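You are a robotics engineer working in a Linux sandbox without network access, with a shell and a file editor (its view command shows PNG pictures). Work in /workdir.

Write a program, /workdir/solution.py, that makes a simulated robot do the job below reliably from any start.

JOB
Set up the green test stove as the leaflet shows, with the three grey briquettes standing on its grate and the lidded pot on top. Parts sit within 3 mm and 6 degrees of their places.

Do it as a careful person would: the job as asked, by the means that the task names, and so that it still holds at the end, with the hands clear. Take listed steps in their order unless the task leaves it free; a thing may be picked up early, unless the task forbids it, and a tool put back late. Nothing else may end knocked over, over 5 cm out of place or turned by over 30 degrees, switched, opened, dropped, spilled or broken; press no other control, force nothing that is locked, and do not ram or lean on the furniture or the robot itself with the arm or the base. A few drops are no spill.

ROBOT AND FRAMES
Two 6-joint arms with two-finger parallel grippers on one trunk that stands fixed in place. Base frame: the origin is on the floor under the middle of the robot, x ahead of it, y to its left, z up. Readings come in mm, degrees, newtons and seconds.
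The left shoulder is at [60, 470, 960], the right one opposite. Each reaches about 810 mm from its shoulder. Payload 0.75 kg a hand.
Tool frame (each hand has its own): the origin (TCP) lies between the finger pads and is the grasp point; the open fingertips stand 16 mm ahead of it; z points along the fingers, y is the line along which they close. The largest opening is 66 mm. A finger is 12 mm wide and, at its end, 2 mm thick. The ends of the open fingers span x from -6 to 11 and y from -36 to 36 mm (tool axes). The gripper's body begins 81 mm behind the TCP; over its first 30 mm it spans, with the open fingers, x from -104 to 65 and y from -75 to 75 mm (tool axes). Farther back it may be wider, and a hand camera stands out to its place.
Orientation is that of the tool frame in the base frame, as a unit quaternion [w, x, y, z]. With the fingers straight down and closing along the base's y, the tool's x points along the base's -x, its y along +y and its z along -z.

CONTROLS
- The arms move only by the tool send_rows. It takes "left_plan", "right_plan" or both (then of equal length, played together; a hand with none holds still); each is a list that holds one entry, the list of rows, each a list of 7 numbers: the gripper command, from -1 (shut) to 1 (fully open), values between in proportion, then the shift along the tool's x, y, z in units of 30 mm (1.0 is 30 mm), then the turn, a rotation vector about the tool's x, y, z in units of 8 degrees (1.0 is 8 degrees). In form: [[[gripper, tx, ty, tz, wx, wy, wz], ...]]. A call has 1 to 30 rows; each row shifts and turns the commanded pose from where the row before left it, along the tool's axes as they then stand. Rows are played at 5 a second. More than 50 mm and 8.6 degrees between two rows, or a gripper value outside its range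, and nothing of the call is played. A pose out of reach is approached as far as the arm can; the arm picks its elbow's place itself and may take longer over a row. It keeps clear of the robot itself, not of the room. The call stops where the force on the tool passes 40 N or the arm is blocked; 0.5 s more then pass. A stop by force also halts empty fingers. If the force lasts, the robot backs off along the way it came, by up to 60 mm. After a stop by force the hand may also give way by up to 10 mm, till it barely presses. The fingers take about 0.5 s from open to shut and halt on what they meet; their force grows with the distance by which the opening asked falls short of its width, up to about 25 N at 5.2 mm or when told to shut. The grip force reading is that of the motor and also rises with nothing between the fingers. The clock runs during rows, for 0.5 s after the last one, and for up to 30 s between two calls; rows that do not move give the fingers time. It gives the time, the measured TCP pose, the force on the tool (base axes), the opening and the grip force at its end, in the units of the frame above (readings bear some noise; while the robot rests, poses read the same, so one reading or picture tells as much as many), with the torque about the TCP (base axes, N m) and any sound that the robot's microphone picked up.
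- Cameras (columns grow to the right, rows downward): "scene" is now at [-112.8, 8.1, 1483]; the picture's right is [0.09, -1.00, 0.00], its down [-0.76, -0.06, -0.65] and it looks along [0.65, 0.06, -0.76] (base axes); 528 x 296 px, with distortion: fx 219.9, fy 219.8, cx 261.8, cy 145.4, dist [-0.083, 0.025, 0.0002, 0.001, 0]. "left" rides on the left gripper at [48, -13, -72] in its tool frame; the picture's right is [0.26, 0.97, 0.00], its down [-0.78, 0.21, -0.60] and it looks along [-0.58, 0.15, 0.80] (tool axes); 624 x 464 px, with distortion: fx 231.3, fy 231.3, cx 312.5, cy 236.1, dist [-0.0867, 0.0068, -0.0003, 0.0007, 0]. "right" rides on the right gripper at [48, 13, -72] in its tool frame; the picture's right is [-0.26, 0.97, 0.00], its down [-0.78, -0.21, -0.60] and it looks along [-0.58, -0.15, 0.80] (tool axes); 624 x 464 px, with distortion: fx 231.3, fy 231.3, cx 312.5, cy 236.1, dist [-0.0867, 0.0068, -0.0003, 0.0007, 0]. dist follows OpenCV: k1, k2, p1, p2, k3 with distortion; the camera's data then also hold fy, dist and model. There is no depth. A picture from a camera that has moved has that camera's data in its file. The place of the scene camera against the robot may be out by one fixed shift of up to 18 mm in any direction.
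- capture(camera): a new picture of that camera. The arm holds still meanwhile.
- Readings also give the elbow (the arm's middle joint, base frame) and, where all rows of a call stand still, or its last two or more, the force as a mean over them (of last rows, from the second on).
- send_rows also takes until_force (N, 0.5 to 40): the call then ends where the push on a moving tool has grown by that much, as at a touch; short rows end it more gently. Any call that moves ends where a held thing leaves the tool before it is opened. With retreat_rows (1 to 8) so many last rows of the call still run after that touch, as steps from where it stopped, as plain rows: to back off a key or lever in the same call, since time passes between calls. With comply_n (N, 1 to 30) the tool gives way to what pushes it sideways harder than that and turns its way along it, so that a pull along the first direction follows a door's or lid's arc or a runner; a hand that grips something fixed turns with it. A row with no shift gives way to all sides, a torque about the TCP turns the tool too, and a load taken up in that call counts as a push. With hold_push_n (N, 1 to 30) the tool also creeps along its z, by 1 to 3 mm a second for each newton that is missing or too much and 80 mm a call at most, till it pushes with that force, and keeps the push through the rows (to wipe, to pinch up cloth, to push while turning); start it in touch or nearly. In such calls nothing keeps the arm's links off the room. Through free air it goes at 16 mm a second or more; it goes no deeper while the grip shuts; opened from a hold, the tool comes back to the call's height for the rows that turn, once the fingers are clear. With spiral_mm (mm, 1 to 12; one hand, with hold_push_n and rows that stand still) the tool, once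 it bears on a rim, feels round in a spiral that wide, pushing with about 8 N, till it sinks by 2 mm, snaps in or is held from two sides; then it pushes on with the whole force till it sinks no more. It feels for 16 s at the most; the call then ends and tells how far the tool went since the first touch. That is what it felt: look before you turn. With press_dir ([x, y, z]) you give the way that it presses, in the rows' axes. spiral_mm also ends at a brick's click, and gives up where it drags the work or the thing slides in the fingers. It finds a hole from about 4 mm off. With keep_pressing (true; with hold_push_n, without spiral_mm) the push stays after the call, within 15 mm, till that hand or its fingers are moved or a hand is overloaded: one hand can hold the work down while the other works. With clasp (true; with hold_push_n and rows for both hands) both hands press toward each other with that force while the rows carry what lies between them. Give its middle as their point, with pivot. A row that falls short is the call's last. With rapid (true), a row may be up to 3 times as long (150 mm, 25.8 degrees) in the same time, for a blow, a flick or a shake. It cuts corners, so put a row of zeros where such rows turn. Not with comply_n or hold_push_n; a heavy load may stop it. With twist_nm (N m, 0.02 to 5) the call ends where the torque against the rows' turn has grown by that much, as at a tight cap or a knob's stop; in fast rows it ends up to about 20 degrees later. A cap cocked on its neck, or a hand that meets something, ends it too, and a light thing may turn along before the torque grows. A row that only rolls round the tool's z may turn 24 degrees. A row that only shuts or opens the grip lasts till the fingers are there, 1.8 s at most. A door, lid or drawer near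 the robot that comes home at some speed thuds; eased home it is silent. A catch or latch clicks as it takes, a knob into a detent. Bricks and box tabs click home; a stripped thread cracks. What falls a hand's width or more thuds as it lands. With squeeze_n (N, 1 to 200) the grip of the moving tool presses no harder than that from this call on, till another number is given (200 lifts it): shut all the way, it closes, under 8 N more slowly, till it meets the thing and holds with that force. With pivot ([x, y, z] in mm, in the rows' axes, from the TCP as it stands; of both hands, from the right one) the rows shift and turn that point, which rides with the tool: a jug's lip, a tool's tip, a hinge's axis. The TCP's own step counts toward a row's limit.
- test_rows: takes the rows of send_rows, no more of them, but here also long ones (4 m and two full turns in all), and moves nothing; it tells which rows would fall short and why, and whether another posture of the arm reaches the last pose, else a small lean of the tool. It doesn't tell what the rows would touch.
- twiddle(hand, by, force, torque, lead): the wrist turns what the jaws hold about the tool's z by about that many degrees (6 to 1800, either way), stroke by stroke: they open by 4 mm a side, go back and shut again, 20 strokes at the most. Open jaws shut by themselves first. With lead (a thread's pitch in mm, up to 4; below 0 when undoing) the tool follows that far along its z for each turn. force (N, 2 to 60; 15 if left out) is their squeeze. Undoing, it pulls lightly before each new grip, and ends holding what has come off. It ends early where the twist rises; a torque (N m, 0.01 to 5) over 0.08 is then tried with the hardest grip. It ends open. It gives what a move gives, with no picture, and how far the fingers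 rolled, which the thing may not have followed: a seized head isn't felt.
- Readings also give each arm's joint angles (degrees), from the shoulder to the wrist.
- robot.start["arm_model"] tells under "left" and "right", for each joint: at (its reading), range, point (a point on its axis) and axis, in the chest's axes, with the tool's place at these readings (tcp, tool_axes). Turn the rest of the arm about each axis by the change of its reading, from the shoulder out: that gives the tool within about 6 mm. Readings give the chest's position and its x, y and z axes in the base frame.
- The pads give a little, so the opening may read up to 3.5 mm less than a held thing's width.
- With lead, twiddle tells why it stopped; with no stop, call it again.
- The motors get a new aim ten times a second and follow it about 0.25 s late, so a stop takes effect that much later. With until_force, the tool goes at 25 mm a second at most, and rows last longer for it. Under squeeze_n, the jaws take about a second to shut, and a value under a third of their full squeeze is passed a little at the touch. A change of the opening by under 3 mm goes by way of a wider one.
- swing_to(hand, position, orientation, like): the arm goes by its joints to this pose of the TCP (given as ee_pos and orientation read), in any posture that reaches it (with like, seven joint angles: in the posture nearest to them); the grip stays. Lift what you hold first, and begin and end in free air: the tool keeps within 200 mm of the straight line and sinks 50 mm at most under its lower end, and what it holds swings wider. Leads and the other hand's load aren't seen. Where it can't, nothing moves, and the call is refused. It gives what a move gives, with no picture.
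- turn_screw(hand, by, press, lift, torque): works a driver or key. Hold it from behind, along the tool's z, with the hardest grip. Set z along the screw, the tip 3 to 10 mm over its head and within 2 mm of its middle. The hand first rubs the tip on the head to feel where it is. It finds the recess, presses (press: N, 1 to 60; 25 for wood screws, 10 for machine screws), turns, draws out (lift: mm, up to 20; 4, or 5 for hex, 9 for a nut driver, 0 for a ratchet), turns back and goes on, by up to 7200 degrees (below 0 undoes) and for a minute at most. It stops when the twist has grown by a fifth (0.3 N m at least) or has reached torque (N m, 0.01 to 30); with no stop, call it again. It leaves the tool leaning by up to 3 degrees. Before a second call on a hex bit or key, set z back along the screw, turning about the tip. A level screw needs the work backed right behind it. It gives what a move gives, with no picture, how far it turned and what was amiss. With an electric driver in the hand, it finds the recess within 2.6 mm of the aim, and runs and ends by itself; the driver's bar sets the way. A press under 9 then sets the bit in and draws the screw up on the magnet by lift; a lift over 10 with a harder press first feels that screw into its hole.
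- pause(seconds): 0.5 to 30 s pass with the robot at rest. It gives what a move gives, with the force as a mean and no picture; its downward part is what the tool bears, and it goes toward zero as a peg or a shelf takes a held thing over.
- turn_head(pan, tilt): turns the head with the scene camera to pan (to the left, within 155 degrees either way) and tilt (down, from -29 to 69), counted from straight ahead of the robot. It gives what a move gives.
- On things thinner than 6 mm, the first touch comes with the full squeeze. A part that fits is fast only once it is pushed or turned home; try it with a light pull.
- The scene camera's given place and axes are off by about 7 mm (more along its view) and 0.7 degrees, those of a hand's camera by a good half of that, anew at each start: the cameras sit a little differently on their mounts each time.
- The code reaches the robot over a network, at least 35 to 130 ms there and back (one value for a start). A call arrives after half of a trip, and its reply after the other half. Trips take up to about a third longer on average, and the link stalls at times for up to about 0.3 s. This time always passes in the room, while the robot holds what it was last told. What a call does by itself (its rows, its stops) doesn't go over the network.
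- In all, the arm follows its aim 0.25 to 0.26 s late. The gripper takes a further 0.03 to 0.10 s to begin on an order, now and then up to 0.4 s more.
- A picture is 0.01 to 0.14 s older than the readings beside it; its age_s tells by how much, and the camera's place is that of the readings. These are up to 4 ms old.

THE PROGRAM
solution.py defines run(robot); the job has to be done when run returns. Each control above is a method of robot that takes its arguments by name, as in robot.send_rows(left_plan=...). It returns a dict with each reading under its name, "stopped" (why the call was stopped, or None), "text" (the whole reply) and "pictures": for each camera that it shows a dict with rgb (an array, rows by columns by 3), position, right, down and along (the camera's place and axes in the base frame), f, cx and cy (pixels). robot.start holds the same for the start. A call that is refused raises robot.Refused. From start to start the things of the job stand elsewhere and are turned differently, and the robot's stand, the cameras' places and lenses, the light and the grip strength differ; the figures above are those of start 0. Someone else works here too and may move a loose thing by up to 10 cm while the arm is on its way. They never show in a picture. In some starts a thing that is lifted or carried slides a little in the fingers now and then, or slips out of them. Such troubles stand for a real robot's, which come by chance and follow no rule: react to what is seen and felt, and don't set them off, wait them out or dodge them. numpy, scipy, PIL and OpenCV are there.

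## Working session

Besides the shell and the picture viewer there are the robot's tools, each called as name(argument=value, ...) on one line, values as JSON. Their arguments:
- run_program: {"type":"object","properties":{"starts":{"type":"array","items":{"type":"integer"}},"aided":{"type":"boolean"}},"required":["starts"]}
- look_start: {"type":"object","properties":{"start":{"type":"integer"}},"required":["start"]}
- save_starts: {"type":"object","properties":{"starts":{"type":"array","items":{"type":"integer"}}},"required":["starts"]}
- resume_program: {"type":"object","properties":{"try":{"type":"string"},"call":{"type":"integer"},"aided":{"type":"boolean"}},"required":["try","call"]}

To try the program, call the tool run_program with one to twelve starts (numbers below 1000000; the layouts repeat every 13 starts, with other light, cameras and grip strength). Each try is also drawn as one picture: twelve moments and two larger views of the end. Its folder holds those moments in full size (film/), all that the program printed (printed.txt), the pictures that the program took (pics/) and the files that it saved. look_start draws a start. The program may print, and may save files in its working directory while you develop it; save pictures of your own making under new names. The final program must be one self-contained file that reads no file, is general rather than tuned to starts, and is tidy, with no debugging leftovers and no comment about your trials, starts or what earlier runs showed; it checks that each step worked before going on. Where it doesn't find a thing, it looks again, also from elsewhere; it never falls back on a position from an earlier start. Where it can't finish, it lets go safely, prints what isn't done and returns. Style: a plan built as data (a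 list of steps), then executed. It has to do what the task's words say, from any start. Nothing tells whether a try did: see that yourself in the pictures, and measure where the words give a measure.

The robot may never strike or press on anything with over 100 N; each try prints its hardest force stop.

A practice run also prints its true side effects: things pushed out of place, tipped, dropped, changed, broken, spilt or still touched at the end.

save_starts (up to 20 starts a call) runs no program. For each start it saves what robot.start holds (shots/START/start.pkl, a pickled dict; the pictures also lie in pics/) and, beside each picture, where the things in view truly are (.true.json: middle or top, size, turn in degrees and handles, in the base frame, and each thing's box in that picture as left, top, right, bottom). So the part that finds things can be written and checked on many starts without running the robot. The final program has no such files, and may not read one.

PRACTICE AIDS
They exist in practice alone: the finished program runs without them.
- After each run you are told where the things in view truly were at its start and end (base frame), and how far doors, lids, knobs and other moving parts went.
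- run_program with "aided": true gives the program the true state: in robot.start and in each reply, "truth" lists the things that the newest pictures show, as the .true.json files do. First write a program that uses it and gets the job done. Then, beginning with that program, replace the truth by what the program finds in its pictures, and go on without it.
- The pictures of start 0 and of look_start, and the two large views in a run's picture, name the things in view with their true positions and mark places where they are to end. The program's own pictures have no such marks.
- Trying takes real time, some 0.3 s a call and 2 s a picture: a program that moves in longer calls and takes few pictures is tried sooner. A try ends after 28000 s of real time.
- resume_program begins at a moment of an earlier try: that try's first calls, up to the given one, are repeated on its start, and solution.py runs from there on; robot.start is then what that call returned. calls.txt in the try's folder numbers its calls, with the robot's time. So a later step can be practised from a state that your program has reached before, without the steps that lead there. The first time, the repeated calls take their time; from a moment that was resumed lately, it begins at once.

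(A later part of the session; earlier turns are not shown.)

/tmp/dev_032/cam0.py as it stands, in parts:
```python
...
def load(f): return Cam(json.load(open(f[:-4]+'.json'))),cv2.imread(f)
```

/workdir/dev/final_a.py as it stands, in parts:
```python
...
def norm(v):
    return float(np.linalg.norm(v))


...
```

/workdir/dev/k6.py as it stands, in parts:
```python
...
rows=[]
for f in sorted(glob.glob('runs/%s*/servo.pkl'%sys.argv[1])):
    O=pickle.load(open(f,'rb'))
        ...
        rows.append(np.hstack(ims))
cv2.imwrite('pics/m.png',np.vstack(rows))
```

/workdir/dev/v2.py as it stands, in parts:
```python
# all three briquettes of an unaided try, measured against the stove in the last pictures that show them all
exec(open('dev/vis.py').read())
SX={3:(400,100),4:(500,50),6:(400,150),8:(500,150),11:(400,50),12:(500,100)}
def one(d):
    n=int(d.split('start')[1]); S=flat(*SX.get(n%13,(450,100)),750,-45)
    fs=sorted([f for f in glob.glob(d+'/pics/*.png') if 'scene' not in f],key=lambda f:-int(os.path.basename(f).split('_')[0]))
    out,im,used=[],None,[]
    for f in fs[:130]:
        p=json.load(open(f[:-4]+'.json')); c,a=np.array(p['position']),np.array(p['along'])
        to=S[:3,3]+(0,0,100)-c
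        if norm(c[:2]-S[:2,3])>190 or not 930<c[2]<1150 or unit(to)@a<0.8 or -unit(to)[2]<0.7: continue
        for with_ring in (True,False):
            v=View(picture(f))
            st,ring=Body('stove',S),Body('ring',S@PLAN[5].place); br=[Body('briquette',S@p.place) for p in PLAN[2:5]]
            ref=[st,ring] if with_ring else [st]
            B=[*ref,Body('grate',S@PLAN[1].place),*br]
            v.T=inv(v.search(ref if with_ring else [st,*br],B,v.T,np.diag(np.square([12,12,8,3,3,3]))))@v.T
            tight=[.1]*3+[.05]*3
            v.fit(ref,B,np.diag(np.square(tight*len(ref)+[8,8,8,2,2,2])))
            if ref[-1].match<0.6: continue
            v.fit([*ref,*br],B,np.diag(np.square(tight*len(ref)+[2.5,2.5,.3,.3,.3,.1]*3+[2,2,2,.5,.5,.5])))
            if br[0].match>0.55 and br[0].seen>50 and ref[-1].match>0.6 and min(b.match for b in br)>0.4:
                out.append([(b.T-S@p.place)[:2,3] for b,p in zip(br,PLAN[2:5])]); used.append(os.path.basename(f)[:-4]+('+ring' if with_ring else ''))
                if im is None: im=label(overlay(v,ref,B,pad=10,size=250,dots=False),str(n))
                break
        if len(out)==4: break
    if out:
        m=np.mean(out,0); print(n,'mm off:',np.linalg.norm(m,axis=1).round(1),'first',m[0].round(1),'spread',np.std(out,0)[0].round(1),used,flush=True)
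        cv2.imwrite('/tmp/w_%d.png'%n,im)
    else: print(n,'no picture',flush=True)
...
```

```bash
cd /workdir && cat dev/p7_clear.py
```

```text
# ---------------------------------------------------------------- keeping clear

def tube(r0, r1, z0, z1):
    """The distance of points from an upright tube, or a cylinder if r0 is 0."""
    r0 = r0 or -r1
    return lambda p: outside(np.abs(np.stack([np.hypot(p[:, 0], p[:, 1]) - (r0 + r1) / 2, p[:, 2] - (z0 + z1) / 2], 1))
                             - ((r1 - r0) / 2, (z1 - z0) / 2))


def box(low, high, T=np.eye(4)):
    """The distance of points from a box."""
    return lambda p: outside(np.abs(apply(inv(T), p) - np.add(low, high) / 2) - np.subtract(high, low) / 2)


def outside(excess):
    return np.linalg.norm(np.maximum(excess, 0), axis=1) + np.minimum(excess.max(1), 0)


SOLIDS = {
    "stove": [tube(53.4, 75, 0, RIM_Z + 1), tube(0, 75, 0, LEDGE_Z)],
    "ring": [tube(55.6, 65.3, 0, RING_H)],
    "pot": [tube(55, 57, 0, POT_H), tube(0, 57, 0, 3), box((56, -15, 41), (76.5, 15, 48.5)), box((-76.5, -15, 41), (-56, 15, 48.5))],
    "pan": [box((-34, -38, 0), (34, 69.5, 28.3)), box((-6.3, -70, 8), (6.3, -38, 26))],
    "grate": [tube(0, 52, 0, GRATE_T), tube(0, 6.2, 0, 47.3)],
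    "briquette": [tube(0, 18, 0, 66)],
    "rest": [box((-19, -8, 20), (19, 8, REST_H)), box((-14.5, -8, 0), (14.5, 8, 20))],
    "lid": [tube(0, 59, 0, 10), tube(0, 35, 0, 15), tube(0, 12, 0, 37)],
    "leaflet": [box((-6, -214, 0), (12, 214, 313), pose((-96.5, 0, 0), rot("y", 30.2))), box((-100, -214, 0), (100, 214, 4)),
                box((RIDGE_X, -214, 0), (100, 214, 235))],
}


def skin(quads, spacing, margin):
    """Balls (x, y, z, radius) spread over some quads."""
    points = []
    for a, b, c, d in quads:
        u, v = (np.linspace(0, 1, 2 + int(max(norm(e), norm(f)) / spacing * 2)) for e, f in ((b - a, c - d), (d - a, c - b)))
        points.append(np.linspace(a + np.outer(u, b - a), d + np.outer(u, c - d), len(v)).reshape(-1, 3))
    points = np.concatenate(points)
    points = points[np.unique(np.round(points / spacing), axis=0, return_index=True)[1]]
    return np.c_[points, np.full(len(points), margin)]


BALLS = {kind: skin(mesh.quads, 14, 4) for kind, mesh in MESH.items() if kind != "leaflet"}
FINGER_BALLS = np.array([(x, y, z, 1.5 + (16 - z) / 30) for upper, lower in zip(FINGER, FINGER[1:])
                         for z, a, b, inner, outer in np.linspace(upper, lower, 1 + int((upper[0] - lower[0]) / 7), endpoint=False)
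                         for x in np.linspace(a, b, 4) for y in (inner, outer)])
BODY_BALLS = np.r_[skin(Mesh(block(-28, 28, -75, 75, -115, -81, IRON), block(28, 65, -32, 32, -100, -70, IRON),
                             block(-110, -28, -40, 40, -165, -95, IRON)).quads, 17, 10),
                   [(0, 0, z, 48) for z in (-130, -155, -180, -205)]]
TRUNK_CORNER = (168, 848)               # x and z of the trunk's upper front edge, with the margin that the robot keeps
FOREARM_BALLS = np.array([(0, 0, z, 48) for z in range(-270, 1, 27)])


def placed(balls, T):
    """Balls carried to a pose or to each pose of a stack, as one list."""
    centres = apply(T, balls[:, :3]).reshape(-1, 3)
    return np.c_[centres, np.resize(balls[:, 3], len(centres))]


def arm_balls(arm, q, opening):
    frames, finger = arm.frames(q), FINGER_BALLS + (0, opening / 2, 0, 0)
    return np.r_[placed(np.r_[finger, finger * (1, -1, 1, 1), BODY_BALLS], frames[5]), placed(FOREARM_BALLS, frames[3])]


def room(balls, kind, T):
    """The least gap, up to 40 mm, between some balls and a thing."""
    size = 340 if kind == "leaflet" else 105
    near = balls[((balls[:, :3] - T[:3, 3]) ** 2).sum(1) < (balls[:, 3] + size + 40) ** 2]
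    local = apply(inv(T), near[:, :3])
    return min((solid(local) - near[:, 3]).min(initial=40) for solid in SOLIDS[kind])


def clash(T, body):
    """Whether the middle of a thing at a pose would lie in another thing, or about at its middle."""
    middle = apply(T, (0, 0, 20))
    return norm(middle - apply(body.T, (0, 0, 20))) < 22 or room(np.r_[middle, 0][None], body.kind, body.T) < 4


def headroom(arm, balls):
    """The least gap between some balls and the table or the robot's trunk."""
    beyond = balls[:, [0, 2]] - arm.error[[6, 8]] - TRUNK_CORNER
    return (np.minimum(balls[:, 2] - TABLE_Z, outside(beyond)) - balls[:, 3]).min()


def raised(arm, q, height, thrift):
    """A pose that holds the hand higher, drawn in as far as reach demands, or by thrift mm for each unit of strain saved."""
    T, pulls = shifted(arm.frames(q)[5], (0, 0, height)), np.arange(0, 260, 10)
    poses = nudged(T, np.outer(pulls, np.r_[unit((SHOULDER[arm.side] - T[:3, 3]) * (1, 1, 0)), 0, 0, 0]))
    options = arm.solve(poses)
    cost = pulls + thrift * np.where(np.abs(options - q).max(1) < 70, strain(options, arm.weight()), np.inf)
    return poses[cost.argmin()] if np.isfinite(cost.min()) else arm.frames(q)[5]


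def route(arm, goal, things, ready):
    """A path of joint angles to a goal that keeps the arm and its load clear: up as far as need be, across, and down."""
    def gaps(q):
        balls = arm_balls(arm, q, arm.opening)
        if arm.load:
            balls = np.r_[balls, placed(BALLS[arm.load.kind], arm.frames(q)[5] @ arm.grasp())]
        return np.array([headroom(arm, balls) - 12] + [room(balls, b.kind, b.T) for b in things if not b.held])

    def climbs(q):
        """Straight ways up that come no nearer to anything, each with its cost."""
        here, ways = gaps(q), [(0.0, np.array([q]))]
        for height, thrift in product((45, 100, 180), (40, 0.1)):
            way = np.r_[[q], arm.line(raised(arm, q, height, thrift), 35, arm.frames(q)[5])]
            if np.isfinite(way).all() and (gaps(way) > np.minimum(0.4 * here, here - 2)).all():
                ways.append((height / 40 + strain(way[-1], arm.weight()), way))
        return ways

    options = sorted(product(climbs(arm.q), climbs(goal)), key=lambda pair: pair[0][0] + pair[1][0])
    for wanted, between, ((_, up), (_, down)) in product((14, 5), ([], [ready]), options):
        stops = [up[-1], *between, down[-1]]
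        if gaps(np.array(stops)).min() >= wanted:
            across = np.concatenate([arm.arc(b, a) for a, b in zip(stops, stops[1:])])
            if gaps(np.r_[across, (across[1:] + across[:-1]) / 2]).min() >= wanted:
                return np.r_[up[1:], across, down[::-1][1:]]
    raise Trouble(f"there is no clear way for the {arm.side} arm")


# ---------------------------------------------------------------- choosing arm and grip

Grip = namedtuple("Grip", "T width opening cost")       # the tool's pose in the thing's frame, and the jaws shut and open
Move = namedtuple("Move", "cost thing arm grip turn site blockers sweep")
PAD_X, LET_GO = 2.5, 11.0                               # the pads' middle in the tool's frame; the jaws open by this much
BLOCKED, RELAYED = 12.0, 5.0                            # costs of first setting a part aside, and of putting it down on the way
HOPELESS = 80.0                                         # no move is tried at a higher cost


def grips(point, heading, pitches, width, opening, easy_pitch, cost=0.0):
    return [Grip(pose(point, pointing(heading, pitch)) @ pose((-PAD_X, 0, 0)), width, opening, cost + (pitch / easy_pitch) ** 2)
            for pitch in pitches]


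def wall_grips(radius, rim, angles, *details):
    """Pinches of a round wall at the angles of its flats. The farther the fingers lean, the less deep they may reach."""
    depths = {-30: 12, -20: 14, -10: 15, 0: 15, 10: 15, 20: 15, 30: 14, 35: 13, 40: 11, 45: 9, 50: 7, 55: 5, 60: 2}
    return [grip._replace(T=grip.T @ pose((0, 0, -6))) for pitch, depth in depths.items() for a in angles for side in (90, -90)
            for grip in grips(rot("z", a) @ (radius, 0, rim - depth), a + side, [pitch], *details)]


def fallen_grips(stance, point, heading, *jaws):
    """Grips for a part that has fallen over, with the front of the pads at a point above the table."""
    return [grip._replace(T=inv(stance) @ grip.T @ pose((0, 0, -10))) for turn in (0, 180)
            for grip in grips(point, heading + turn, (-50, -40, -30, -15, 0, 15, 30, 40, 50, 60), *jaws, 90, 5)]


GRIPS = {
    "pan": [grip for pitches, cost in (((17.5, *range(20, 56, 5)), 0), ((15,), 1), (range(-10, 11, 5), 2))
            for grip in grips((0, -65, 24), 90, pitches, 12.6, 30, 45, cost)],
    "grate": grips((0, 0, 38), 0, range(-20, 51, 10), 12.4, 34, 35),
    "briquette": (grips((0, 0, 54), 0, range(-20, 71, 10), 35.4, 54, 35)
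                  + fallen_grips(FALLEN["briquette"][0], (13, 0, 13.5), 0, 35.4, 54)),
    "ring": wall_grips(RING_MID, RING_H, range(110, 191, 20), 9.7, 25, 15),
    "rest": (grips((0, 0, 42), 0, range(-30, 61, 10), 15.8, 34, 35) + grips((0, 0, 42), 90, range(-30, 61, 10), 38, 56, 35, 2)
             + fallen_grips(FALLEN["rest"][0], (0, -14.5, 12), 90, 37.5, 56) + fallen_grips(FALLEN["rest"][0], (9, 0, 12), 0, 40, 58)
             + fallen_grips(FALLEN["rest"][2], (0, 4, 33), 90, 26, 44)),
    "pot": wall_grips(56, POT_H, np.arange(33.75, 150, 22.5), 2, 25, 22) + grips((71, 0, 51), 180, range(25, 66, 10), 30, 48, 35, 3),
    "lid": grips((0, 0, 35), 0, range(-20, 61, 10), 22, 44, 35),
}


def symmetries(kind):
    return turns("z", np.arange(0, 360, LOOKS[kind].period or 15))


def upward(*heights):
    return [flat(0, 0, z) for z in heights]


class Site:
    """A place for a thing, on the table or on another thing. The stops on the way in are poses relative to that place:
    those of the approach lie in free air, those of the insertion may touch, and the last of them lies beyond the place."""

    def __init__(self, place, base=None, step=None):
        self.place, self.base, self.step = place, base, step
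        vertical = [inv(place) @ T @ place for T in upward(85, 45, 16, 2, -2.5)]
        self.way = WAYS[step.kind] if step else Way(vertical[:3], vertical[3:], 3.5, (0, 0, 0), None, None)

    def at(self, stop=np.eye(4)):
        return (self.base.T if self.base else np.eye(4)) @ self.place @ stop


class Visit:
    """For one arm at one site of a thing: the cost of each grip at each equivalent turn, refined on demand."""

    def __init__(self, arm, thing, site, things, placing, options=None):
        self.arm, self.kind, self.site, self.placing = arm, thing.kind, site, placing
        self.lenience = 2.0 if options else 0.0     # with the thing in hand, the margins may be used
        self.others, self.grips = [b for b in things if b is not thing], options or GRIPS[thing.kind]
        self.stops, self.checked = site.at(np.array(site.way.approach + site.way.insertion[:-1])), {}
        self.q = arm.solve(self.stops @ symmetries(self.kind)[:, None] @ np.array([g.T for g in self.grips])[:, None, None])
        self.cost = strain(self.q, LOADS[self.kind]).max(-1) + np.where(np.abs(np.diff(self.q, axis=2)).max((2, 3)) < 45, 0, np.inf)
        self.cost += arm.burden(self.q[:, :, -1], self.kind, site.at())
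        for q in arm.mishaps:
            self.cost += 2.5 * np.exp(-np.nan_to_num(np.abs(self.q[:, :, -1] - q).max(-1) / 14) ** 2)

    def refine(self, g, k):
        """Adds the cost of nearness to other things. Loose parts in the way are noted; anything else forbids it."""
        hand = arm_balls(self.arm, self.q[g, k], self.grips[g].width + LET_GO if self.placing else self.grips[g].opening)
        both = np.r_[hand, placed(BALLS[self.kind], self.stops)] if self.placing else hand
        blockers = []
        if headroom(self.arm, hand) + self.lenience < 0 or not self.placing and room(hand, self.kind, self.site.at()) < 0:
            self.cost[g, k] = np.inf
        for body in self.others:
            loose = body.kind in GRIPS and not body.step
            space = room(both if loose or not self.site.base else hand, body.kind, body.T) + self.lenience
            blockers += [body] * bool(loose and space < 0)
            nearness = (4 if body.kind == "leaflet" else 1.5) * math.exp(-space / 8)
            self.cost[g, k] += nearness if space >= 0 else BLOCKED if loose else np.inf
        self.checked[g, k] = blockers, both

    def best_turn(self, g, limit):
        """The cheapest turn for a grip, refined as far as it may cost less than the limit."""
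        while True:
            k = int(self.cost[g].argmin())
            if (g, k) in self.checked or self.cost[g, k] >= limit:
                return k
            self.refine(g, k)


def best_move(thing, starts, goals, limit):
    """The cheapest move, given visits of the same arms to its start and its goal; None if it costs more than limit."""
    best = None
    for start, goal in zip(starts, goals):
        holds = np.array([grip.cost for grip in start.grips]) * (2.8 if goal.site.step else 1)     # fitting needs a good hold
        least = start.cost.min(1) + goal.cost.min(1) + holds
        for g in np.argsort(least):
            if least[g] >= limit:
                break
            j = goal.best_turn(g, limit - holds[g] - start.cost[g].min())
            spent = holds[g] + goal.cost[g, j]
            i = start.best_turn(g, limit - spent)
            if spent + start.cost[g, i] < limit:
                limit, first, last = spent + start.cost[g, i], start.checked[g, i], goal.checked[g, j]
                best = Move(limit, thing, start.arm, start.grips[g], symmetries(thing.kind)[i], goal.site,
                            first[0] + last[0], np.r_[first[1], last[1]])
    return best


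def held_turn(arm, site, things):
    """The cost at which an arm can put its load at a site as it holds it, and the best equivalent turn for that."""
    visit = Visit(arm, arm.load, site, things, True, [Grip(inv(arm.grasp()), arm.opening, None, 0)])
    k = visit.best_turn(0, np.inf)
    return visit.cost[0, k] if (0, k) in visit.checked and not visit.checked[0, k][0] else np.inf, symmetries(arm.load.kind)[k]


class Planner:
    """Chooses the next move: straight to the goal, by way of a bare spot, or of a part that is in the way."""

    def __init__(self, arms, things, bare):
        self.arms, self.things, self.bare = arms, things, bare

    def visits(self, thing, site, placing):
        return [Visit(arm, thing, site, self.things, placing) for arm in self.arms]

    def spots(self, thing, near, keep_out=np.zeros((0, 4)), most=14, lying=False, crowded=False):
        """Sites on the table, nearest to a point first; if crowded, also those from which small parts must be taken away."""
        others = [b for b in self.things if b is not thing and not (crowded and b.kind in FALLEN and not b.step)]
        stance, period = (FALLEN[thing.kind][0], 360) if lying else (np.eye(4), LOOKS[thing.kind].period)
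        radius = np.linalg.norm(placed(BALLS[thing.kind], stance)[:, :2], axis=1).max()
        cells, count = FIELD[self.bare > (0.6 if thing.kind == "pan" else 1) * radius + 6], 0
        while len(cells) and count < most:
            x, y = cells[np.linalg.norm(cells - near, axis=1).argmin()]
            poses = [flat(x, y, TABLE_Z, yaw) @ stance for yaw in np.arange(0, period or 1, 30)]
            poses = [T for T in poses if all(room(placed(BALLS[thing.kind], T), b.kind, b.T) > 8 for b in others)
                     and room(keep_out, thing.kind, T) > 10]
            cells = cells[np.linalg.norm(cells - (x, y), axis=1) > (30 if poses else 12)]
            count += bool(poses)
            yield from map(Site, poses)

    def relay(self, thing, spots, goals, limit):
        """The first of two moves that bring a thing to its goal by way of one of some spots, with the cost of both."""
        starts, best = self.visits(thing, Site(thing.T), False), None
        for spot in spots:
            second = best_move(thing, self.visits(thing, spot, False), goals, limit - RELAYED)
            first = second and best_move(thing, starts, self.visits(thing, spot, True), limit - RELAYED - second.cost)
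            if first:
                limit = first.cost + second.cost + RELAYED
                best = first._replace(cost=limit, blockers=first.blockers + second.blockers, sweep=np.r_[first.sweep, second.sweep])
        return best

    def set_down(self, arm):
        """A spot on the table for what an arm holds."""
        def cost(spot):
            return held_turn(arm, spot, self.things)[0] + norm(spot.at()[:2, 3] - arm.load.T[:2, 3]) / 150

        best = min(self.spots(arm.load, arm.load.T[:2, 3], most=40), key=cost, default=None)
        if not best or np.isinf(cost(best)):
            raise Trouble(f"there is no place to put the {arm.load.kind} down")
        return best

    def aside(self, thing, keep_out=np.zeros((0, 4)), depth=3):
        """A move that takes a thing out of the way, or first what is in its own way."""
        starts, best = self.visits(thing, Site(thing.T), False), None
        for spot in self.spots(thing, thing.T[:2, 3], keep_out):
            best = best_move(thing, starts, self.visits(thing, spot, True), best.cost - 0.3 if best else HOPELESS) or best
        return self.unblocked(best, thing, depth - 1)

    def unblocked(self, move, thing, depth):
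        if not move or move.blockers and not depth:
            raise Impasse(f"no way was found to move the {thing.kind}")
        return self.aside(move.blockers[0], move.sweep, depth) if move.blockers else move

    def next_move(self, candidates, site):
        best, goals = None, {thing: self.visits(thing, site, True) for thing in candidates}
        for thing in sorted(candidates, key=lambda b: b.T[1, 3]):
            limit = best.cost - RELAYED if best else HOPELESS
            best = best_move(thing, self.visits(thing, Site(thing.T), False), goals[thing], limit) or best
        middle = (site.at()[0, 3] - 130, 0)
        for crowded, thing in product((False, True), candidates):
            if not best or best.cost > RELAYED + 3 + crowded * BLOCKED:
                spots = self.spots(thing, middle, crowded=crowded)
                best = self.relay(thing, spots, goals[thing], best.cost if best else HOPELESS) or best
        for thing in [b for b in candidates if tilt_of(b.T) > 45]:      # it may have to be laid elsewhere before it can be stood up
            for onward in [site, *self.spots(thing, middle, most=2)]:
                best = best or self.relay(thing, self.spots(thing, middle, lying=True), self.visits(thing, onward, True), HOPELESS)
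        return self.unblocked(best, candidates[0], 3)
```

```bash
cd /workdir && cat > dev/v3.py <<'EOF'
# montage of a try's pictures between two calls:  v3.py RUN first last [cols]
import sys,glob,os,cv2,json,numpy as np
d=glob.glob('runs/%s*'%sys.argv[1])[0]; a,b=int(sys.argv[2]),int(sys.argv[3]); cols=int(sys.argv[4]) if len(sys.argv)>4 else 4
caps=[l.split() for l in open(d+'/calls.txt') if 'capture' in l]
fs=sorted(glob.glob(d+'/pics/*.png'),key=lambda f:int(os.path.basename(f).split('_')[0]))[3:]
assert len(fs)==len(caps),(len(fs),len(caps))
ims=[]
for c,f in zip(caps,fs):
    if a<=int(c[0])<=b:
        im=cv2.imread(f); j=json.load(open(f[:-4]+'.json'))
        if 'scene' not in f: im=im[::-1,::-1]
        im=cv2.resize((255*(im/255)**0.8).astype(np.uint8),(320,238),interpolation=cv2.INTER_AREA)
        cv2.putText(im,'%s %ss %s'%(c[0],c[1],os.path.basename(f)[:-4]),(3,14),0,0.45,(0,255,255),1,cv2.LINE_AA); ims.append(im)
        print(c[0],c[1],os.path.basename(f),j['position'],j['along'])
while len(ims)%cols: ims.append(np.zeros_like(ims[0]))
cv2.imwrite('pics/m.png',np.vstack([np.hstack(ims[i:i+cols]) for i in range(0,len(ims),cols)]))
EOF
python3 dev/v3.py 042_start126 363 404
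```

```text
363 697.0 404_right.png [255.4, -80.1, 957.2] [0.4786, -0.3077, -0.8223]
370 716.4 412_left.png [306.0, 39.2, 974.5] [-0.3722, -0.5213, -0.7679]
372 719.0 414_left.png [306.7, 40.1, 927.0] [-0.3678, -0.5183, -0.7721]
379 727.9 421_left.png [306.3, 39.8, 888.4] [-0.3632, -0.5227, -0.7713]
381 731.7 423_left.png [305.9, 38.7, 973.8] [-0.3703, -0.5233, -0.7675]
392 756.2 435_right.png [343.3, -27.2, 930.0] [0.5253, 0.6464, -0.5534]
394 767.9 437_right.png [353.0, -114.8, 919.8] [0.4051, 0.8601, -0.3099]
400 791.2 443_left.png [370.5, 31.2, 963.9] [0.3784, 0.3914, -0.8388]
402 806.9 446_left.png [402.9, 150.5, 1004.6] [0.5929, -0.4126, -0.6916]
404 819.1 448_left.png [369.4, 184.3, 1004.0] [0.5899, -0.4119, -0.6946]
```

View /workdir/pics/m.png

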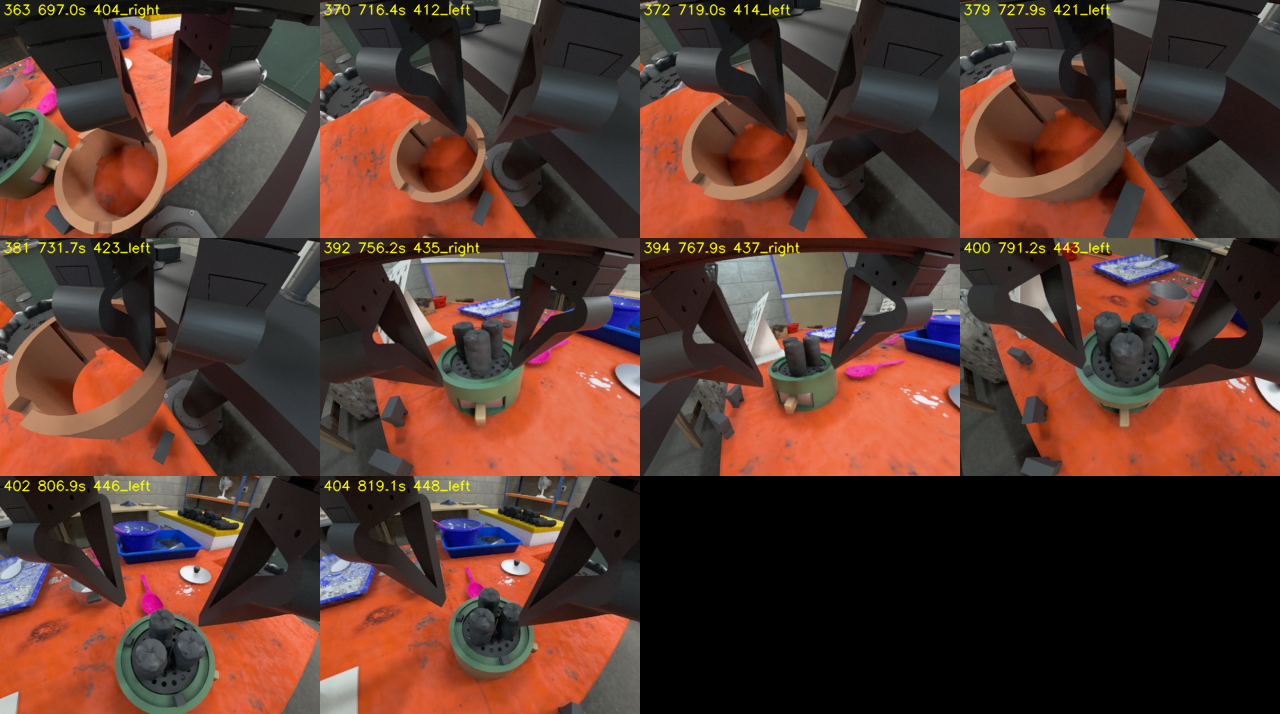

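```bash
cd /workdir && cat > dev/v4.py <<'EOF'
# find every ring pinch in some tries (picture pair: pinched, lifted) and measure how the ring moved in the hand
exec(open('dev/vis.py').read())
def clay(f):
    im=cv2.imread(f).astype(float); h=cv2.cvtColor(cv2.imread(f),cv2.COLOR_BGR2HSV)
    return ((h[...,0]>6)&(h[...,0]<19)&(h[...,1]>60)&(h[...,1]<175)&(h[...,2]>70)).mean()
for d in sys.argv[1:]:
    caps=[l.split() for l in open(d+'/calls.txt') if 'capture' in l]
    fs=sorted(glob.glob(d+'/pics/*.png'),key=lambda f:int(os.path.basename(f).split('_')[0]))[3:]
    J=[json.load(open(f[:-4]+'.json')) for f in fs]
    for i in range(len(fs)-1):
        a,b=J[i],J[i+1]
        if 'scene' in fs[i] or int(caps[i+1][0])-int(caps[i][0])!=2: continue
        dp=np.subtract(b['position'],a['position'])
        if 75<dp[2]<95 and norm(dp[:2])<8 and clay(fs[i])>0.07 and clay(fs[i+1])>0.07:
            print(d[5:],caps[i][0],os.path.basename(fs[i]),os.path.basename(fs[i+1]),np.round(a['position']),a['along'],'next',caps[i+2][:2],round(clay(fs[i]),2))
EOF
OMP_NUM_THREADS=1 python3 dev/v4.py runs/041_* runs/042_*
```

```text
041_start104 338 379_right.png 381_right.png [ 427. -143.  893.] [0.3764, -0.3825, -0.8439] next ['342', '661.0'] 0.1
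041_start104 366 409_left.png 411_left.png [318.  54. 889.] [-0.3337, -0.4613, -0.8221] next ['370', '713.6'] 0.13
041_start105 329 372_right.png 374_right.png [ 423. -166.  890.] [-0.0307, 0.5827, -0.8121] next ['333', '679.6'] 0.14
041_start105 361 405_left.png 407_left.png [325.  51. 891.] [-0.3551, -0.4338, -0.8281] next ['365', '736.4'] 0.13
041_start106 51 066_right.png 068_right.png [260. -54. 858.] [0.518, 0.469, -0.7153] next ['55', '136.0'] 0.1
041_start106 250 288_right.png 291_right.png [ 290. -156.  878.] [0.5703, 0.0941, -0.816] next ['254', '517.3'] 0.07
041_start106 321 364_right.png 366_right.png [ 379. -129.  892.] [0.463, -0.3444, -0.8167] next ['325', '650.2'] 0.18
041_start106 351 395_left.png 397_left.png [323.  38. 888.] [-0.3352, -0.5189, -0.7864] next ['355', '705.1'] 0.15
041_start107 317 357_right.png 360_right.png [ 340. -137.  889.] [0.1797, 0.6087, -0.7728] next ['321', '643.5'] 0.14
041_start107 361 404_right.png 406_right.png [ 368. -156.  886.] [-0.1306, 0.6395, -0.7576] next ['365', '726.1'] 0.14
041_start107 393 437_left.png 439_left.png [300. -42. 895.] [0.1794, 0.4322, -0.8838] next ['397', '784.6'] 0.1
041_start108 296 337_left.png 339_left.png [322. -60. 904.] [-0.1005, 0.1319, -0.9862] next ['300', '624.7'] 0.13
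041_start109 33 044_right.png 047_right.png [353. -19. 883.] [0.4991, -0.3232, -0.804] next ['37', '124.5'] 0.13
041_start109 139 165_left.png 167_left.png [450. 295. 876.] [0.1585, -0.209, -0.9649] next ['144', '302.0'] 0.09
041_start109 219 252_left.png 254_left.png [405.  96. 908.] [0.8478, -0.0493, -0.5281] next ['223', '434.4'] 0.08
041_start109 382 424_left.png 426_left.png [412. 180. 923.] [0.3284, -0.607, -0.7237] next ['386', '734.8'] 0.1
041_start109 454 499_left.png 501_left.png [325.  52. 891.] [-0.3104, -0.4214, -0.8522] next ['458', '866.3'] 0.14
041_start109 485 531_left.png 533_left.png [322. 101. 879.] [-0.2099, -0.1258, -0.9696] next ['489', '914.4'] 0.17
041_start109 515 562_left.png 564_left.png [317. 305. 864.] [-0.3629, -0.4245, -0.8295] next ['519', '967.0'] 0.09
041_start109 546 594_left.png 596_left.png [314. 227. 829.] [0.7183, 0.6023, -0.3482] next ['551', '1023.8'] 0.18
041_start110 294 334_right.png 337_right.png [ 399. -129.  888.] [-0.2898, 0.5997, -0.7458] next ['298', '623.6'] 0.12
041_start111 295 334_right.png 336_right.png [417. -91. 894.] [0.1321, -0.546, -0.8273] next ['299', '581.5'] 0.1
041_start111 328 369_left.png 371_left.png [313.  69. 888.] [-0.3133, -0.5638, -0.7642] next ['332', '637.7'] 0.13
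041_start112 408 453_right.png 455_right.png [ 441. -109.  847.] [0.9666, -0.0207, -0.2557] next ['412', '805.6'] 0.18
041_start113 376 419_left.png 421_left.png [329.  50. 888.] [-0.367, -0.5172, -0.7732] next ['380', '718.6'] 0.11
041_start115 269 308_right.png 310_right.png [ 396. -195.  902.] [0.2677, -0.1419, -0.953] next ['273', '571.9'] 0.14
041_start116 351 394_right.png 397_right.png [ 445. -123.  869.] [0.7571, -0.3441, -0.5553] next ['355', '700.5'] 0.08
041_start116 385 430_left.png 432_left.png [319.  43. 866.] [0.0192, -0.82, -0.572] next ['389', '761.4'] 0.17
042_start114 306 346_right.png 348_right.png [ 420. -166.  886.] [0.5292, -0.2668, -0.8055] next ['310', '597.9'] 0.11
042_start114 337 378_left.png 380_left.png [325.  54. 884.] [-0.352, -0.5496, -0.7577] next ['341', '651.9'] 0.13
042_start117 373 416_right.png 418_right.png [ 429. -196.  890.] [-0.0644, 0.6418, -0.7642] next ['377', '744.0'] 0.16
042_start118 302 342_right.png 344_right.png [ 423. -162.  892.] [-0.0241, 0.5888, -0.808] next ['306', '617.3'] 0.16
042_start118 334 376_left.png 378_left.png [327.  56. 880.] [-0.3567, -0.4315, -0.8286] next ['338', '674.8'] 0.13
042_start119 60 077_right.png 079_right.png [263. -55. 851.] [0.5241, 0.4747, -0.7072] next ['64', '170.9'] 0.08
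042_start119 273 311_right.png 313_right.png [ 522. -279.  829.] [-0.3126, 0.9199, -0.237] next ['277', '591.0'] 0.1
042_start119 312 352_right.png 354_right.png [ 299. -164.  874.] [0.5723, 0.0879, -0.8153] next ['316', '673.9'] 0.09
042_start119 389 433_right.png 435_right.png [ 382. -130.  888.] [0.4668, -0.3462, -0.8138] next ['393', '810.6'] 0.23
042_start119 419 464_left.png 466_left.png [276. -41. 890.] [0.3549, 0.4554, -0.8165] next ['423', '866.8'] 0.12
042_start119 611 662_right.png 664_right.png [ 548. -160.  824.] [0.8329, 0.3451, -0.4326] next ['615', '1200.1'] 0.11
042_start120 352 394_right.png 397_right.png [ 361. -160.  888.] [-0.0123, 0.6474, -0.762] next ['356', '693.4'] 0.12
042_start121 307 348_left.png 350_left.png [328. -76. 904.] [-0.1333, 0.1054, -0.9854] next ['311', '651.8'] 0.14
042_start122 302 340_right.png 342_right.png [ 471. -178.  884.] [-0.2215, 0.5633, -0.796] next ['306', '585.2'] 0.14
042_start122 334 374_left.png 376_left.png [323.  43. 879.] [-0.3078, -0.5868, -0.7489] next ['338', '640.4'] 0.14
042_start123 290 329_right.png 332_right.png [ 396. -130.  886.] [-0.2876, 0.5949, -0.7506] next ['294', '598.0'] 0.15
042_start123 323 364_left.png 366_left.png [315.  52. 889.] [-0.4553, -0.3587, -0.8148] next ['327', '655.1'] 0.14
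042_start124 282 321_right.png 323_right.png [ 447. -186.  891.] [-0.2455, 0.5798, -0.7769] next ['286', '575.5'] 0.13
042_start124 313 353_left.png 355_left.png [380.  -2. 900.] [-0.3355, -0.1675, -0.927] next ['317', '636.5'] 0.11
042_start125 93 115_right.png 118_right.png [358. -62. 870.] [0.6775, 0.1871, -0.7113] next ['97', '239.2'] 0.11
042_start125 234 269_right.png 271_right.png [ 480. -131.  868.] [0.4957, -0.5056, -0.7061] next ['238', '493.8'] 0.18
042_start125 303 342_right.png 345_right.png [ 464. -196.  868.] [0.2826, 0.6649, -0.6914] next ['307', '616.7'] 0.2
042_start125 369 412_right.png 414_right.png [ 442. -108.  847.] [0.9651, -0.022, -0.2609] next ['373', '733.0'] 0.27
042_start125 399 443_left.png 445_left.png [294.  93. 881.] [0.604, 0.2062, -0.7698] next ['403', '789.4'] 0.08
042_start125 600 651_right.png 653_right.png [ 580. -111.  795.] [0.989, 0.1206, -0.0854] next ['604', '1143.4'] 0.13
042_start126 344 384_right.png 387_right.png [ 438. -105.  891.] [0.155, -0.5366, -0.8295] next ['348', '678.0'] 0.12
042_start126 379 421_left.png 423_left.png [306.  40. 888.] [-0.3632, -0.5227, -0.7713] next ['392', '756.2'] 0.11
042_start127 299 337_right.png 339_right.png [ 398. -171.  888.] [0.2136, 0.5898, -0.7788] next ['303', '599.4'] 0.15
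042_start127 385 429_right.png 431_right.png [ 292. -116.  888.] [0.279, 0.5607, -0.7796] next ['389', '797.3'] 0.14
042_start127 419 464_left.png 466_left.png [357.  60. 885.] [-0.4976, -0.4085, -0.7652] next ['423', '857.8'] 0.13
```

```bash
cd /workdir && python3 dev/v3.py 042_start127 295 345; sed -n '296,325p' runs/042_start127/calls.txt | tr '\n' ';'
```

```text
299 591.6 337_right.png [397.6, -170.7, 888.4] [0.2136, 0.5898, -0.7788]
301 595.8 339_right.png [397.3, -171.6, 974.3] [0.2125, 0.5968, -0.7738]
303 599.4 341_right.png [293.4, -105.8, 975.4] [-0.1187, 0.6262, -0.7706]
305 602.2 344_right.png [293.2, -105.1, 930.7] [-0.1217, 0.6199, -0.7752]
307 604.7 346_right.png [292.0, -106.3, 903.4] [-0.1176, 0.6199, -0.7758]
312 611.2 351_right.png [293.9, -107.3, 887.8] [-0.1143, 0.6212, -0.7753]
316 616.4 355_right.png [293.4, -108.0, 946.6] [-0.1173, 0.6182, -0.7771]
323 635.6 363_left.png [328.4, 56.0, 966.5] [-0.3626, -0.5425, -0.7578]
325 638.2 365_left.png [328.7, 55.8, 920.7] [-0.3518, -0.5459, -0.7604]
331 645.6 371_left.png [328.6, 56.3, 884.4] [-0.3509, -0.5459, -0.7609]
342 670.8 383_right.png [281.8, -104.8, 1012.8] [0.4316, 0.4404, -0.7873]
344 675.7 385_right.png [263.3, -133.7, 965.5] [0.5571, 0.6373, -0.5324]
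296 589.4 s send_rows;297 590.1 s send_rows;298 591.5 s send_rows;299 591.6 s capture;300 595.7 s send_rows;301 595.8 s capture;302 599.3 s send_rows;303 599.4 s capture;304 602.2 s send_rows;305 602.2 s capture;306 604.6 s send_rows;307 604.7 s capture;308 606.2 s send_rows;309 607.6 s send_rows;310 609.5 s send_rows;311 611.1 s send_rows;312 611.2 s capture;313 612.9 s send_rows;314 614.2 s send_rows;315 616.4 s send_rows;316 616.4 s capture;317 624.0 s send_rows;318 625.3 s send_rows;319 632.1 s send_rows;320 633.4 s send_rows;321 634.2 s send_rows;322 635.6 s send_rows;323 635.6 s capture;324 638.2 s send_rows;325 638.2 s capture;
```

View /workdir/pics/m.png

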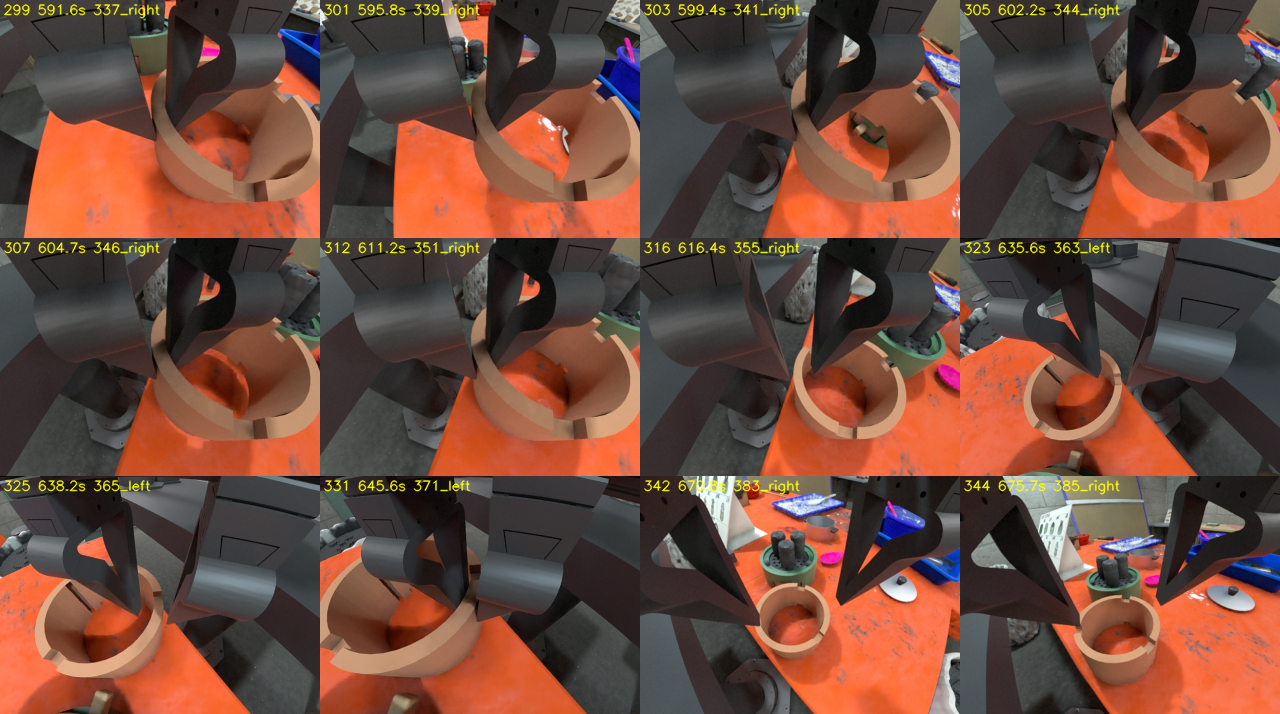

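```bash
cd /workdir && python3 - <<'EOF'
import cv2,numpy as np,glob,os
L=[('041_start104',409),('041_start105',405),('041_start106',395),('041_start109',499),('041_start111',369),('041_start113',419),('042_start114',378),('042_start118',376),('042_start122',374),('042_start123',364),('042_start126',421),('042_start127',464)]
ims=[]
for d,n in L:
    fs=sorted(glob.glob('runs/%s/pics/*.png'%d),key=lambda f:int(os.path.basename(f).split('_')[0]))
    i=[int(os.path.basename(f).split('_')[0]) for f in fs].index(n)
    g=[cv2.imread(f)[::-1,::-1,2] for f in fs[i:i+2]]
    e=[cv2.Canny(cv2.GaussianBlur(x,(0,0),1.0),18,45) for x in g]
    im=(cv2.imread(fs[i+1])[::-1,::-1]*0.8).astype(np.uint8)
    im[e[0]>0]=(0,255,0)
    im=im[130:440,0:420].copy()
    im=cv2.resize(im,(320,236),interpolation=cv2.INTER_AREA)
    cv2.putText(im,d[9:],(3,14),0,0.5,(0,255,255),1,cv2.LINE_AA); ims.append(im)
cv2.imwrite('pics/m.png',np.vstack([np.hstack(ims[i:i+4]) for i in range(0,12,4)]))
EOF
```

```text
(no output)
```

View /workdir/pics/m.png

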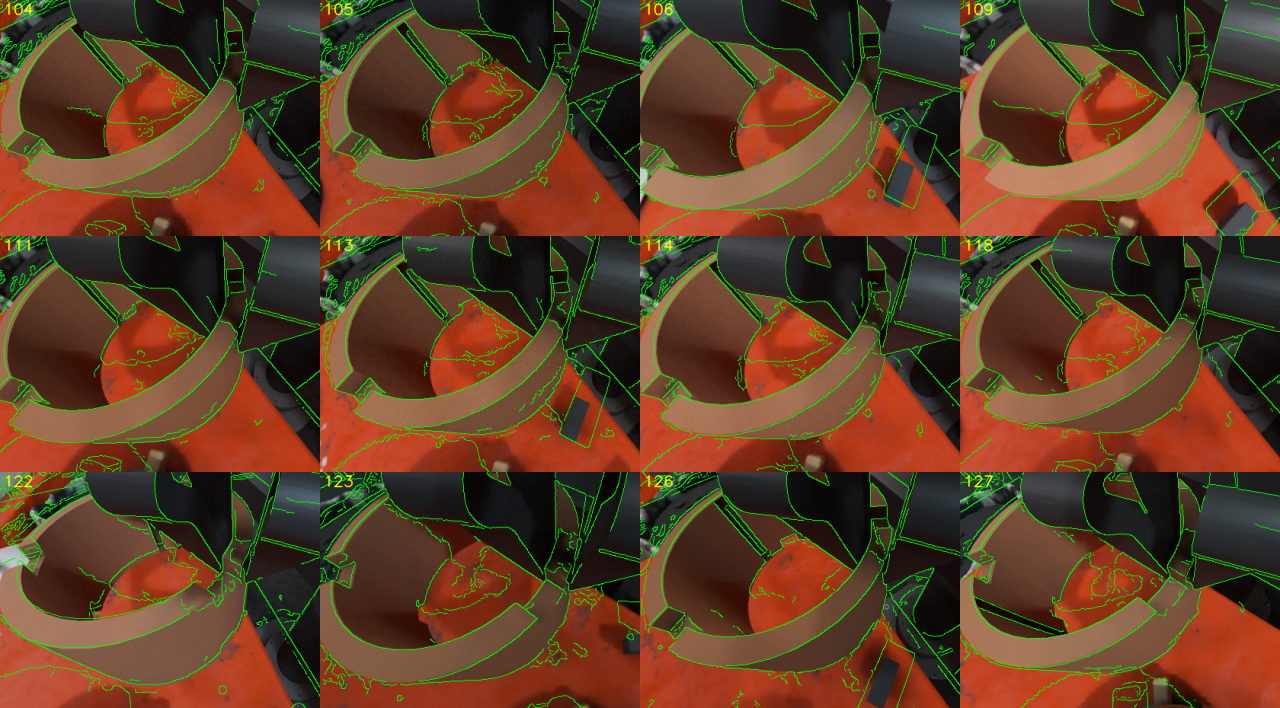

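```bash
cd /workdir && python3 dev/v3.py 042_start118 355 450 5 | cut -c1-70
```

```text
359 711.9 402_left.png [252.3, 125.5, 916.5] [0.6769, 0.5202, -0.5208]
364 734.8 408_left.png [237.6, 218.2, 1007.4] [0.5072, -0.2621, -0.821
366 747.4 410_left.png [245.3, 258.6, 901.0] [0.4693, -0.6539, -0.5934
368 755.5 412_left.png [192.4, 244.3, 899.6] [0.7827, 0.3363, -0.5238]
373 768.4 418_left.png [333.1, 190.9, 946.2] [-0.3166, -0.2659, -0.910
375 771.2 420_left.png [333.1, 188.8, 899.6] [-0.32, -0.2683, -0.9087]
380 777.9 425_left.png [331.1, 189.1, 859.7] [-0.3212, -0.2716, -0.907
382 781.5 427_left.png [330.4, 189.2, 945.2] [-0.3218, -0.2745, -0.906
384 788.2 429_left.png [506.4, 172.9, 1039.4] [-0.201, -0.353, -0.9138
386 792.0 431_left.png [499.8, 182.6, 1003.2] [-0.1088, -0.4434, -0.88
395 809.3 441_left.png [502.0, 182.6, 1001.4] [-0.1121, -0.4399, -0.89
406 829.0 452_left.png [497.7, 183.7, 1000.9] [-0.0955, -0.4527, -0.88
416 847.3 462_left.png [499.0, 183.4, 1000.6] [-0.0898, -0.455, -0.885
427 867.4 474_left.png [501.9, 183.4, 1002.3] [-0.0923, -0.4542, -0.88
443 906.6 491_right.png [367.4, -22.0, 1037.0] [0.5613, 0.5959, -0.574
449 926.6 497_left.png [283.8, 232.7, 943.7] [0.1563, -0.3662, -0.9174
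```

View /workdir/pics/m.png

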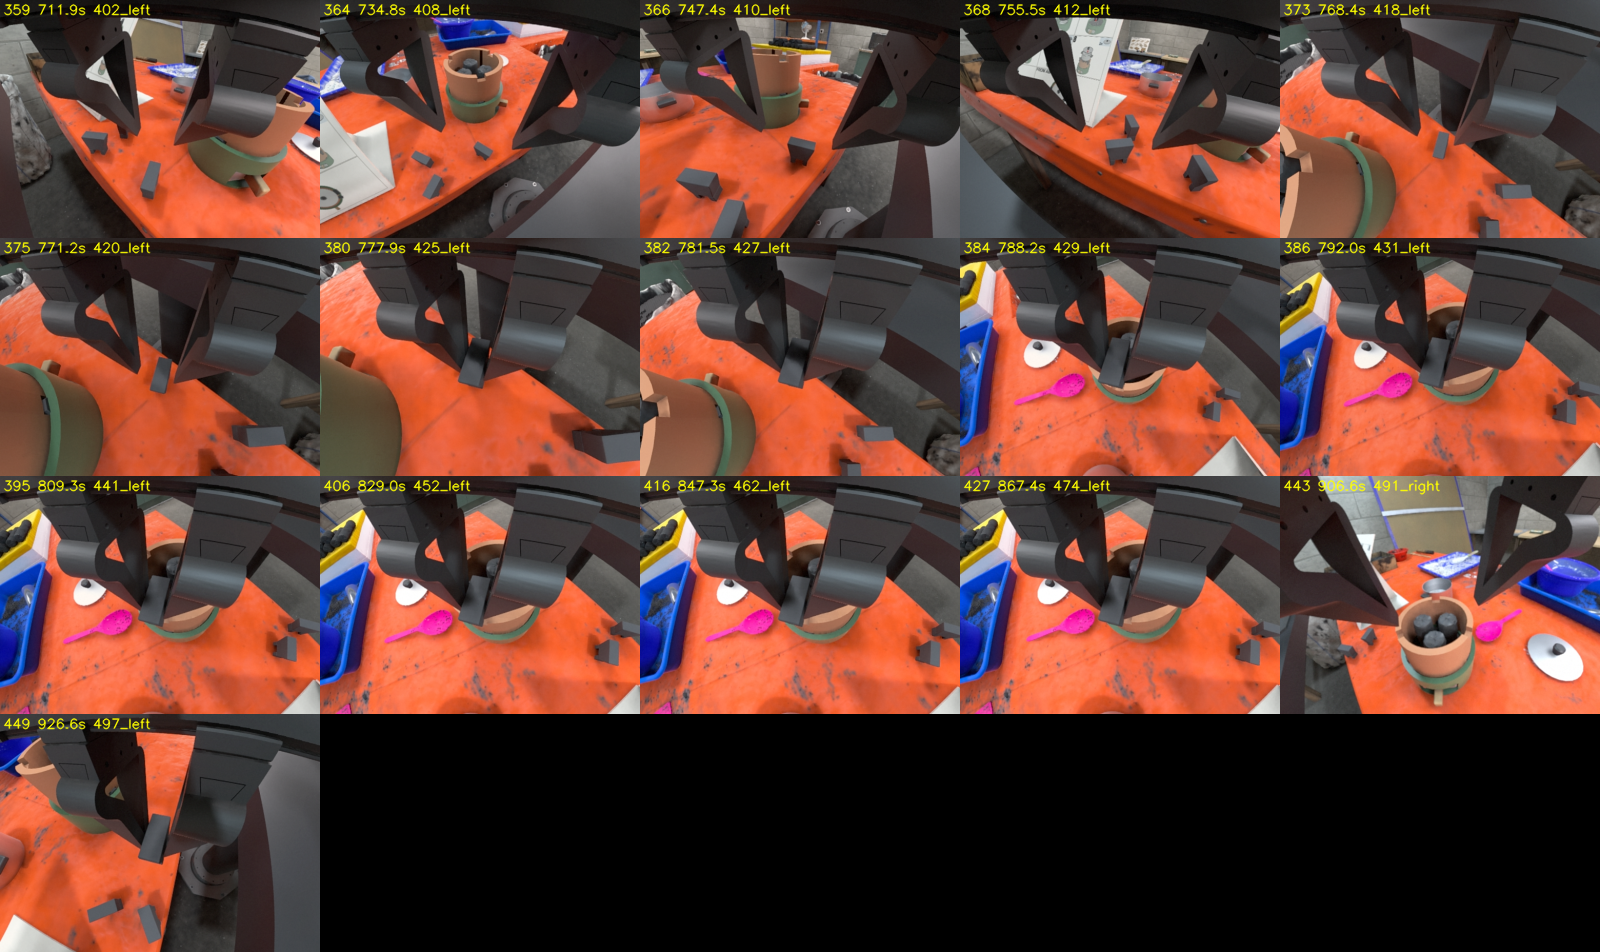

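```bash
cd /workdir && python3 dev/v3.py 042_start118 500 720 8 | cut -c1-30 | tr '\n' ';'; python3 -c "
import cv2; im=cv2.imread('pics/m.png'); print(im.shape); cv2.imwrite('pics/m.png',cv2.resize(im,None,fx=0.72,fy=0.72,interpolation=cv2.INTER_AREA))"
```

```text
500 1007.3 550_left.png [254.6;502 1011.1 552_left.png [254.4;504 1017.4 554_left.png [348.8;506 1020.9 556_left.png [346.4;514 1034.4 564_left.png [348.5;516 1038.8 566_left.png [345.1;522 1050.0 573_left.png [347.6;525 1055.7 576_left.png [346.0;531 1066.7 582_left.png [348.9;533 1070.9 584_left.png [345.8;542 1085.7 593_left.png [348.9;545 1091.3 596_left.png [345.0;550 1101.4 601_left.png [347.6;556 1121.7 608_right.png [364.;561 1139.9 613_left.png [254.5;563 1142.4 615_left.png [254.7;565 1144.8 617_left.png [254.6;570 1151.3 622_left.png [254.4;574 1156.9 626_left.png [252.8;578 1164.5 631_left.png [309.0;580 1167.2 633_left.png [309.7;584 1172.5 637_left.png [309.8;586 1176.2 639_left.png [308.5;588 1181.3 641_left.png [329.3;590 1185.6 643_left.png [327.9;599 1201.2 652_left.png [330.9;602 1207.1 655_left.png [326.7;611 1222.5 664_left.png [330.2;614 1228.2 668_left.png [328.3;619 1238.7 673_left.png [331.8;621 1243.2 675_left.png [327.8;627 1254.8 681_left.png [331.2;630 1260.9 684_left.png [325.9;639 1276.3 693_left.png [329.0;646 1297.9 701_right.png [362.;651 1317.4 706_left.png [299.1;653 1320.2 708_left.png [299.2;655 1322.6 710_left.png [300.6;662 1331.6 717_left.png [300.0;666 1336.4 721_left.png [299.1;671 1349.2 726_left.png [369.9;676 1373.5 732_left.png [325.8;680 1392.3 736_right.png [302.;684 1410.4 740_left.png [348.7;687 1421.7 743_scene.png [-113;689 1432.0 745_left.png [291.9;693 1440.5 749_left.png [360.1;695 1443.2 751_left.png [359.7;699 1448.3 755_left.png [360.7;701 1451.9 757_left.png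 [359.1;703 1456.5 759_left.png [419.8;705 1460.5 761_left.png [414.9;714 1475.7 770_left.png [417.0;716 1479.0 772_left.png [417.8;720 1485.6 776_left.png [417.1;(1666, 2560, 3)
```

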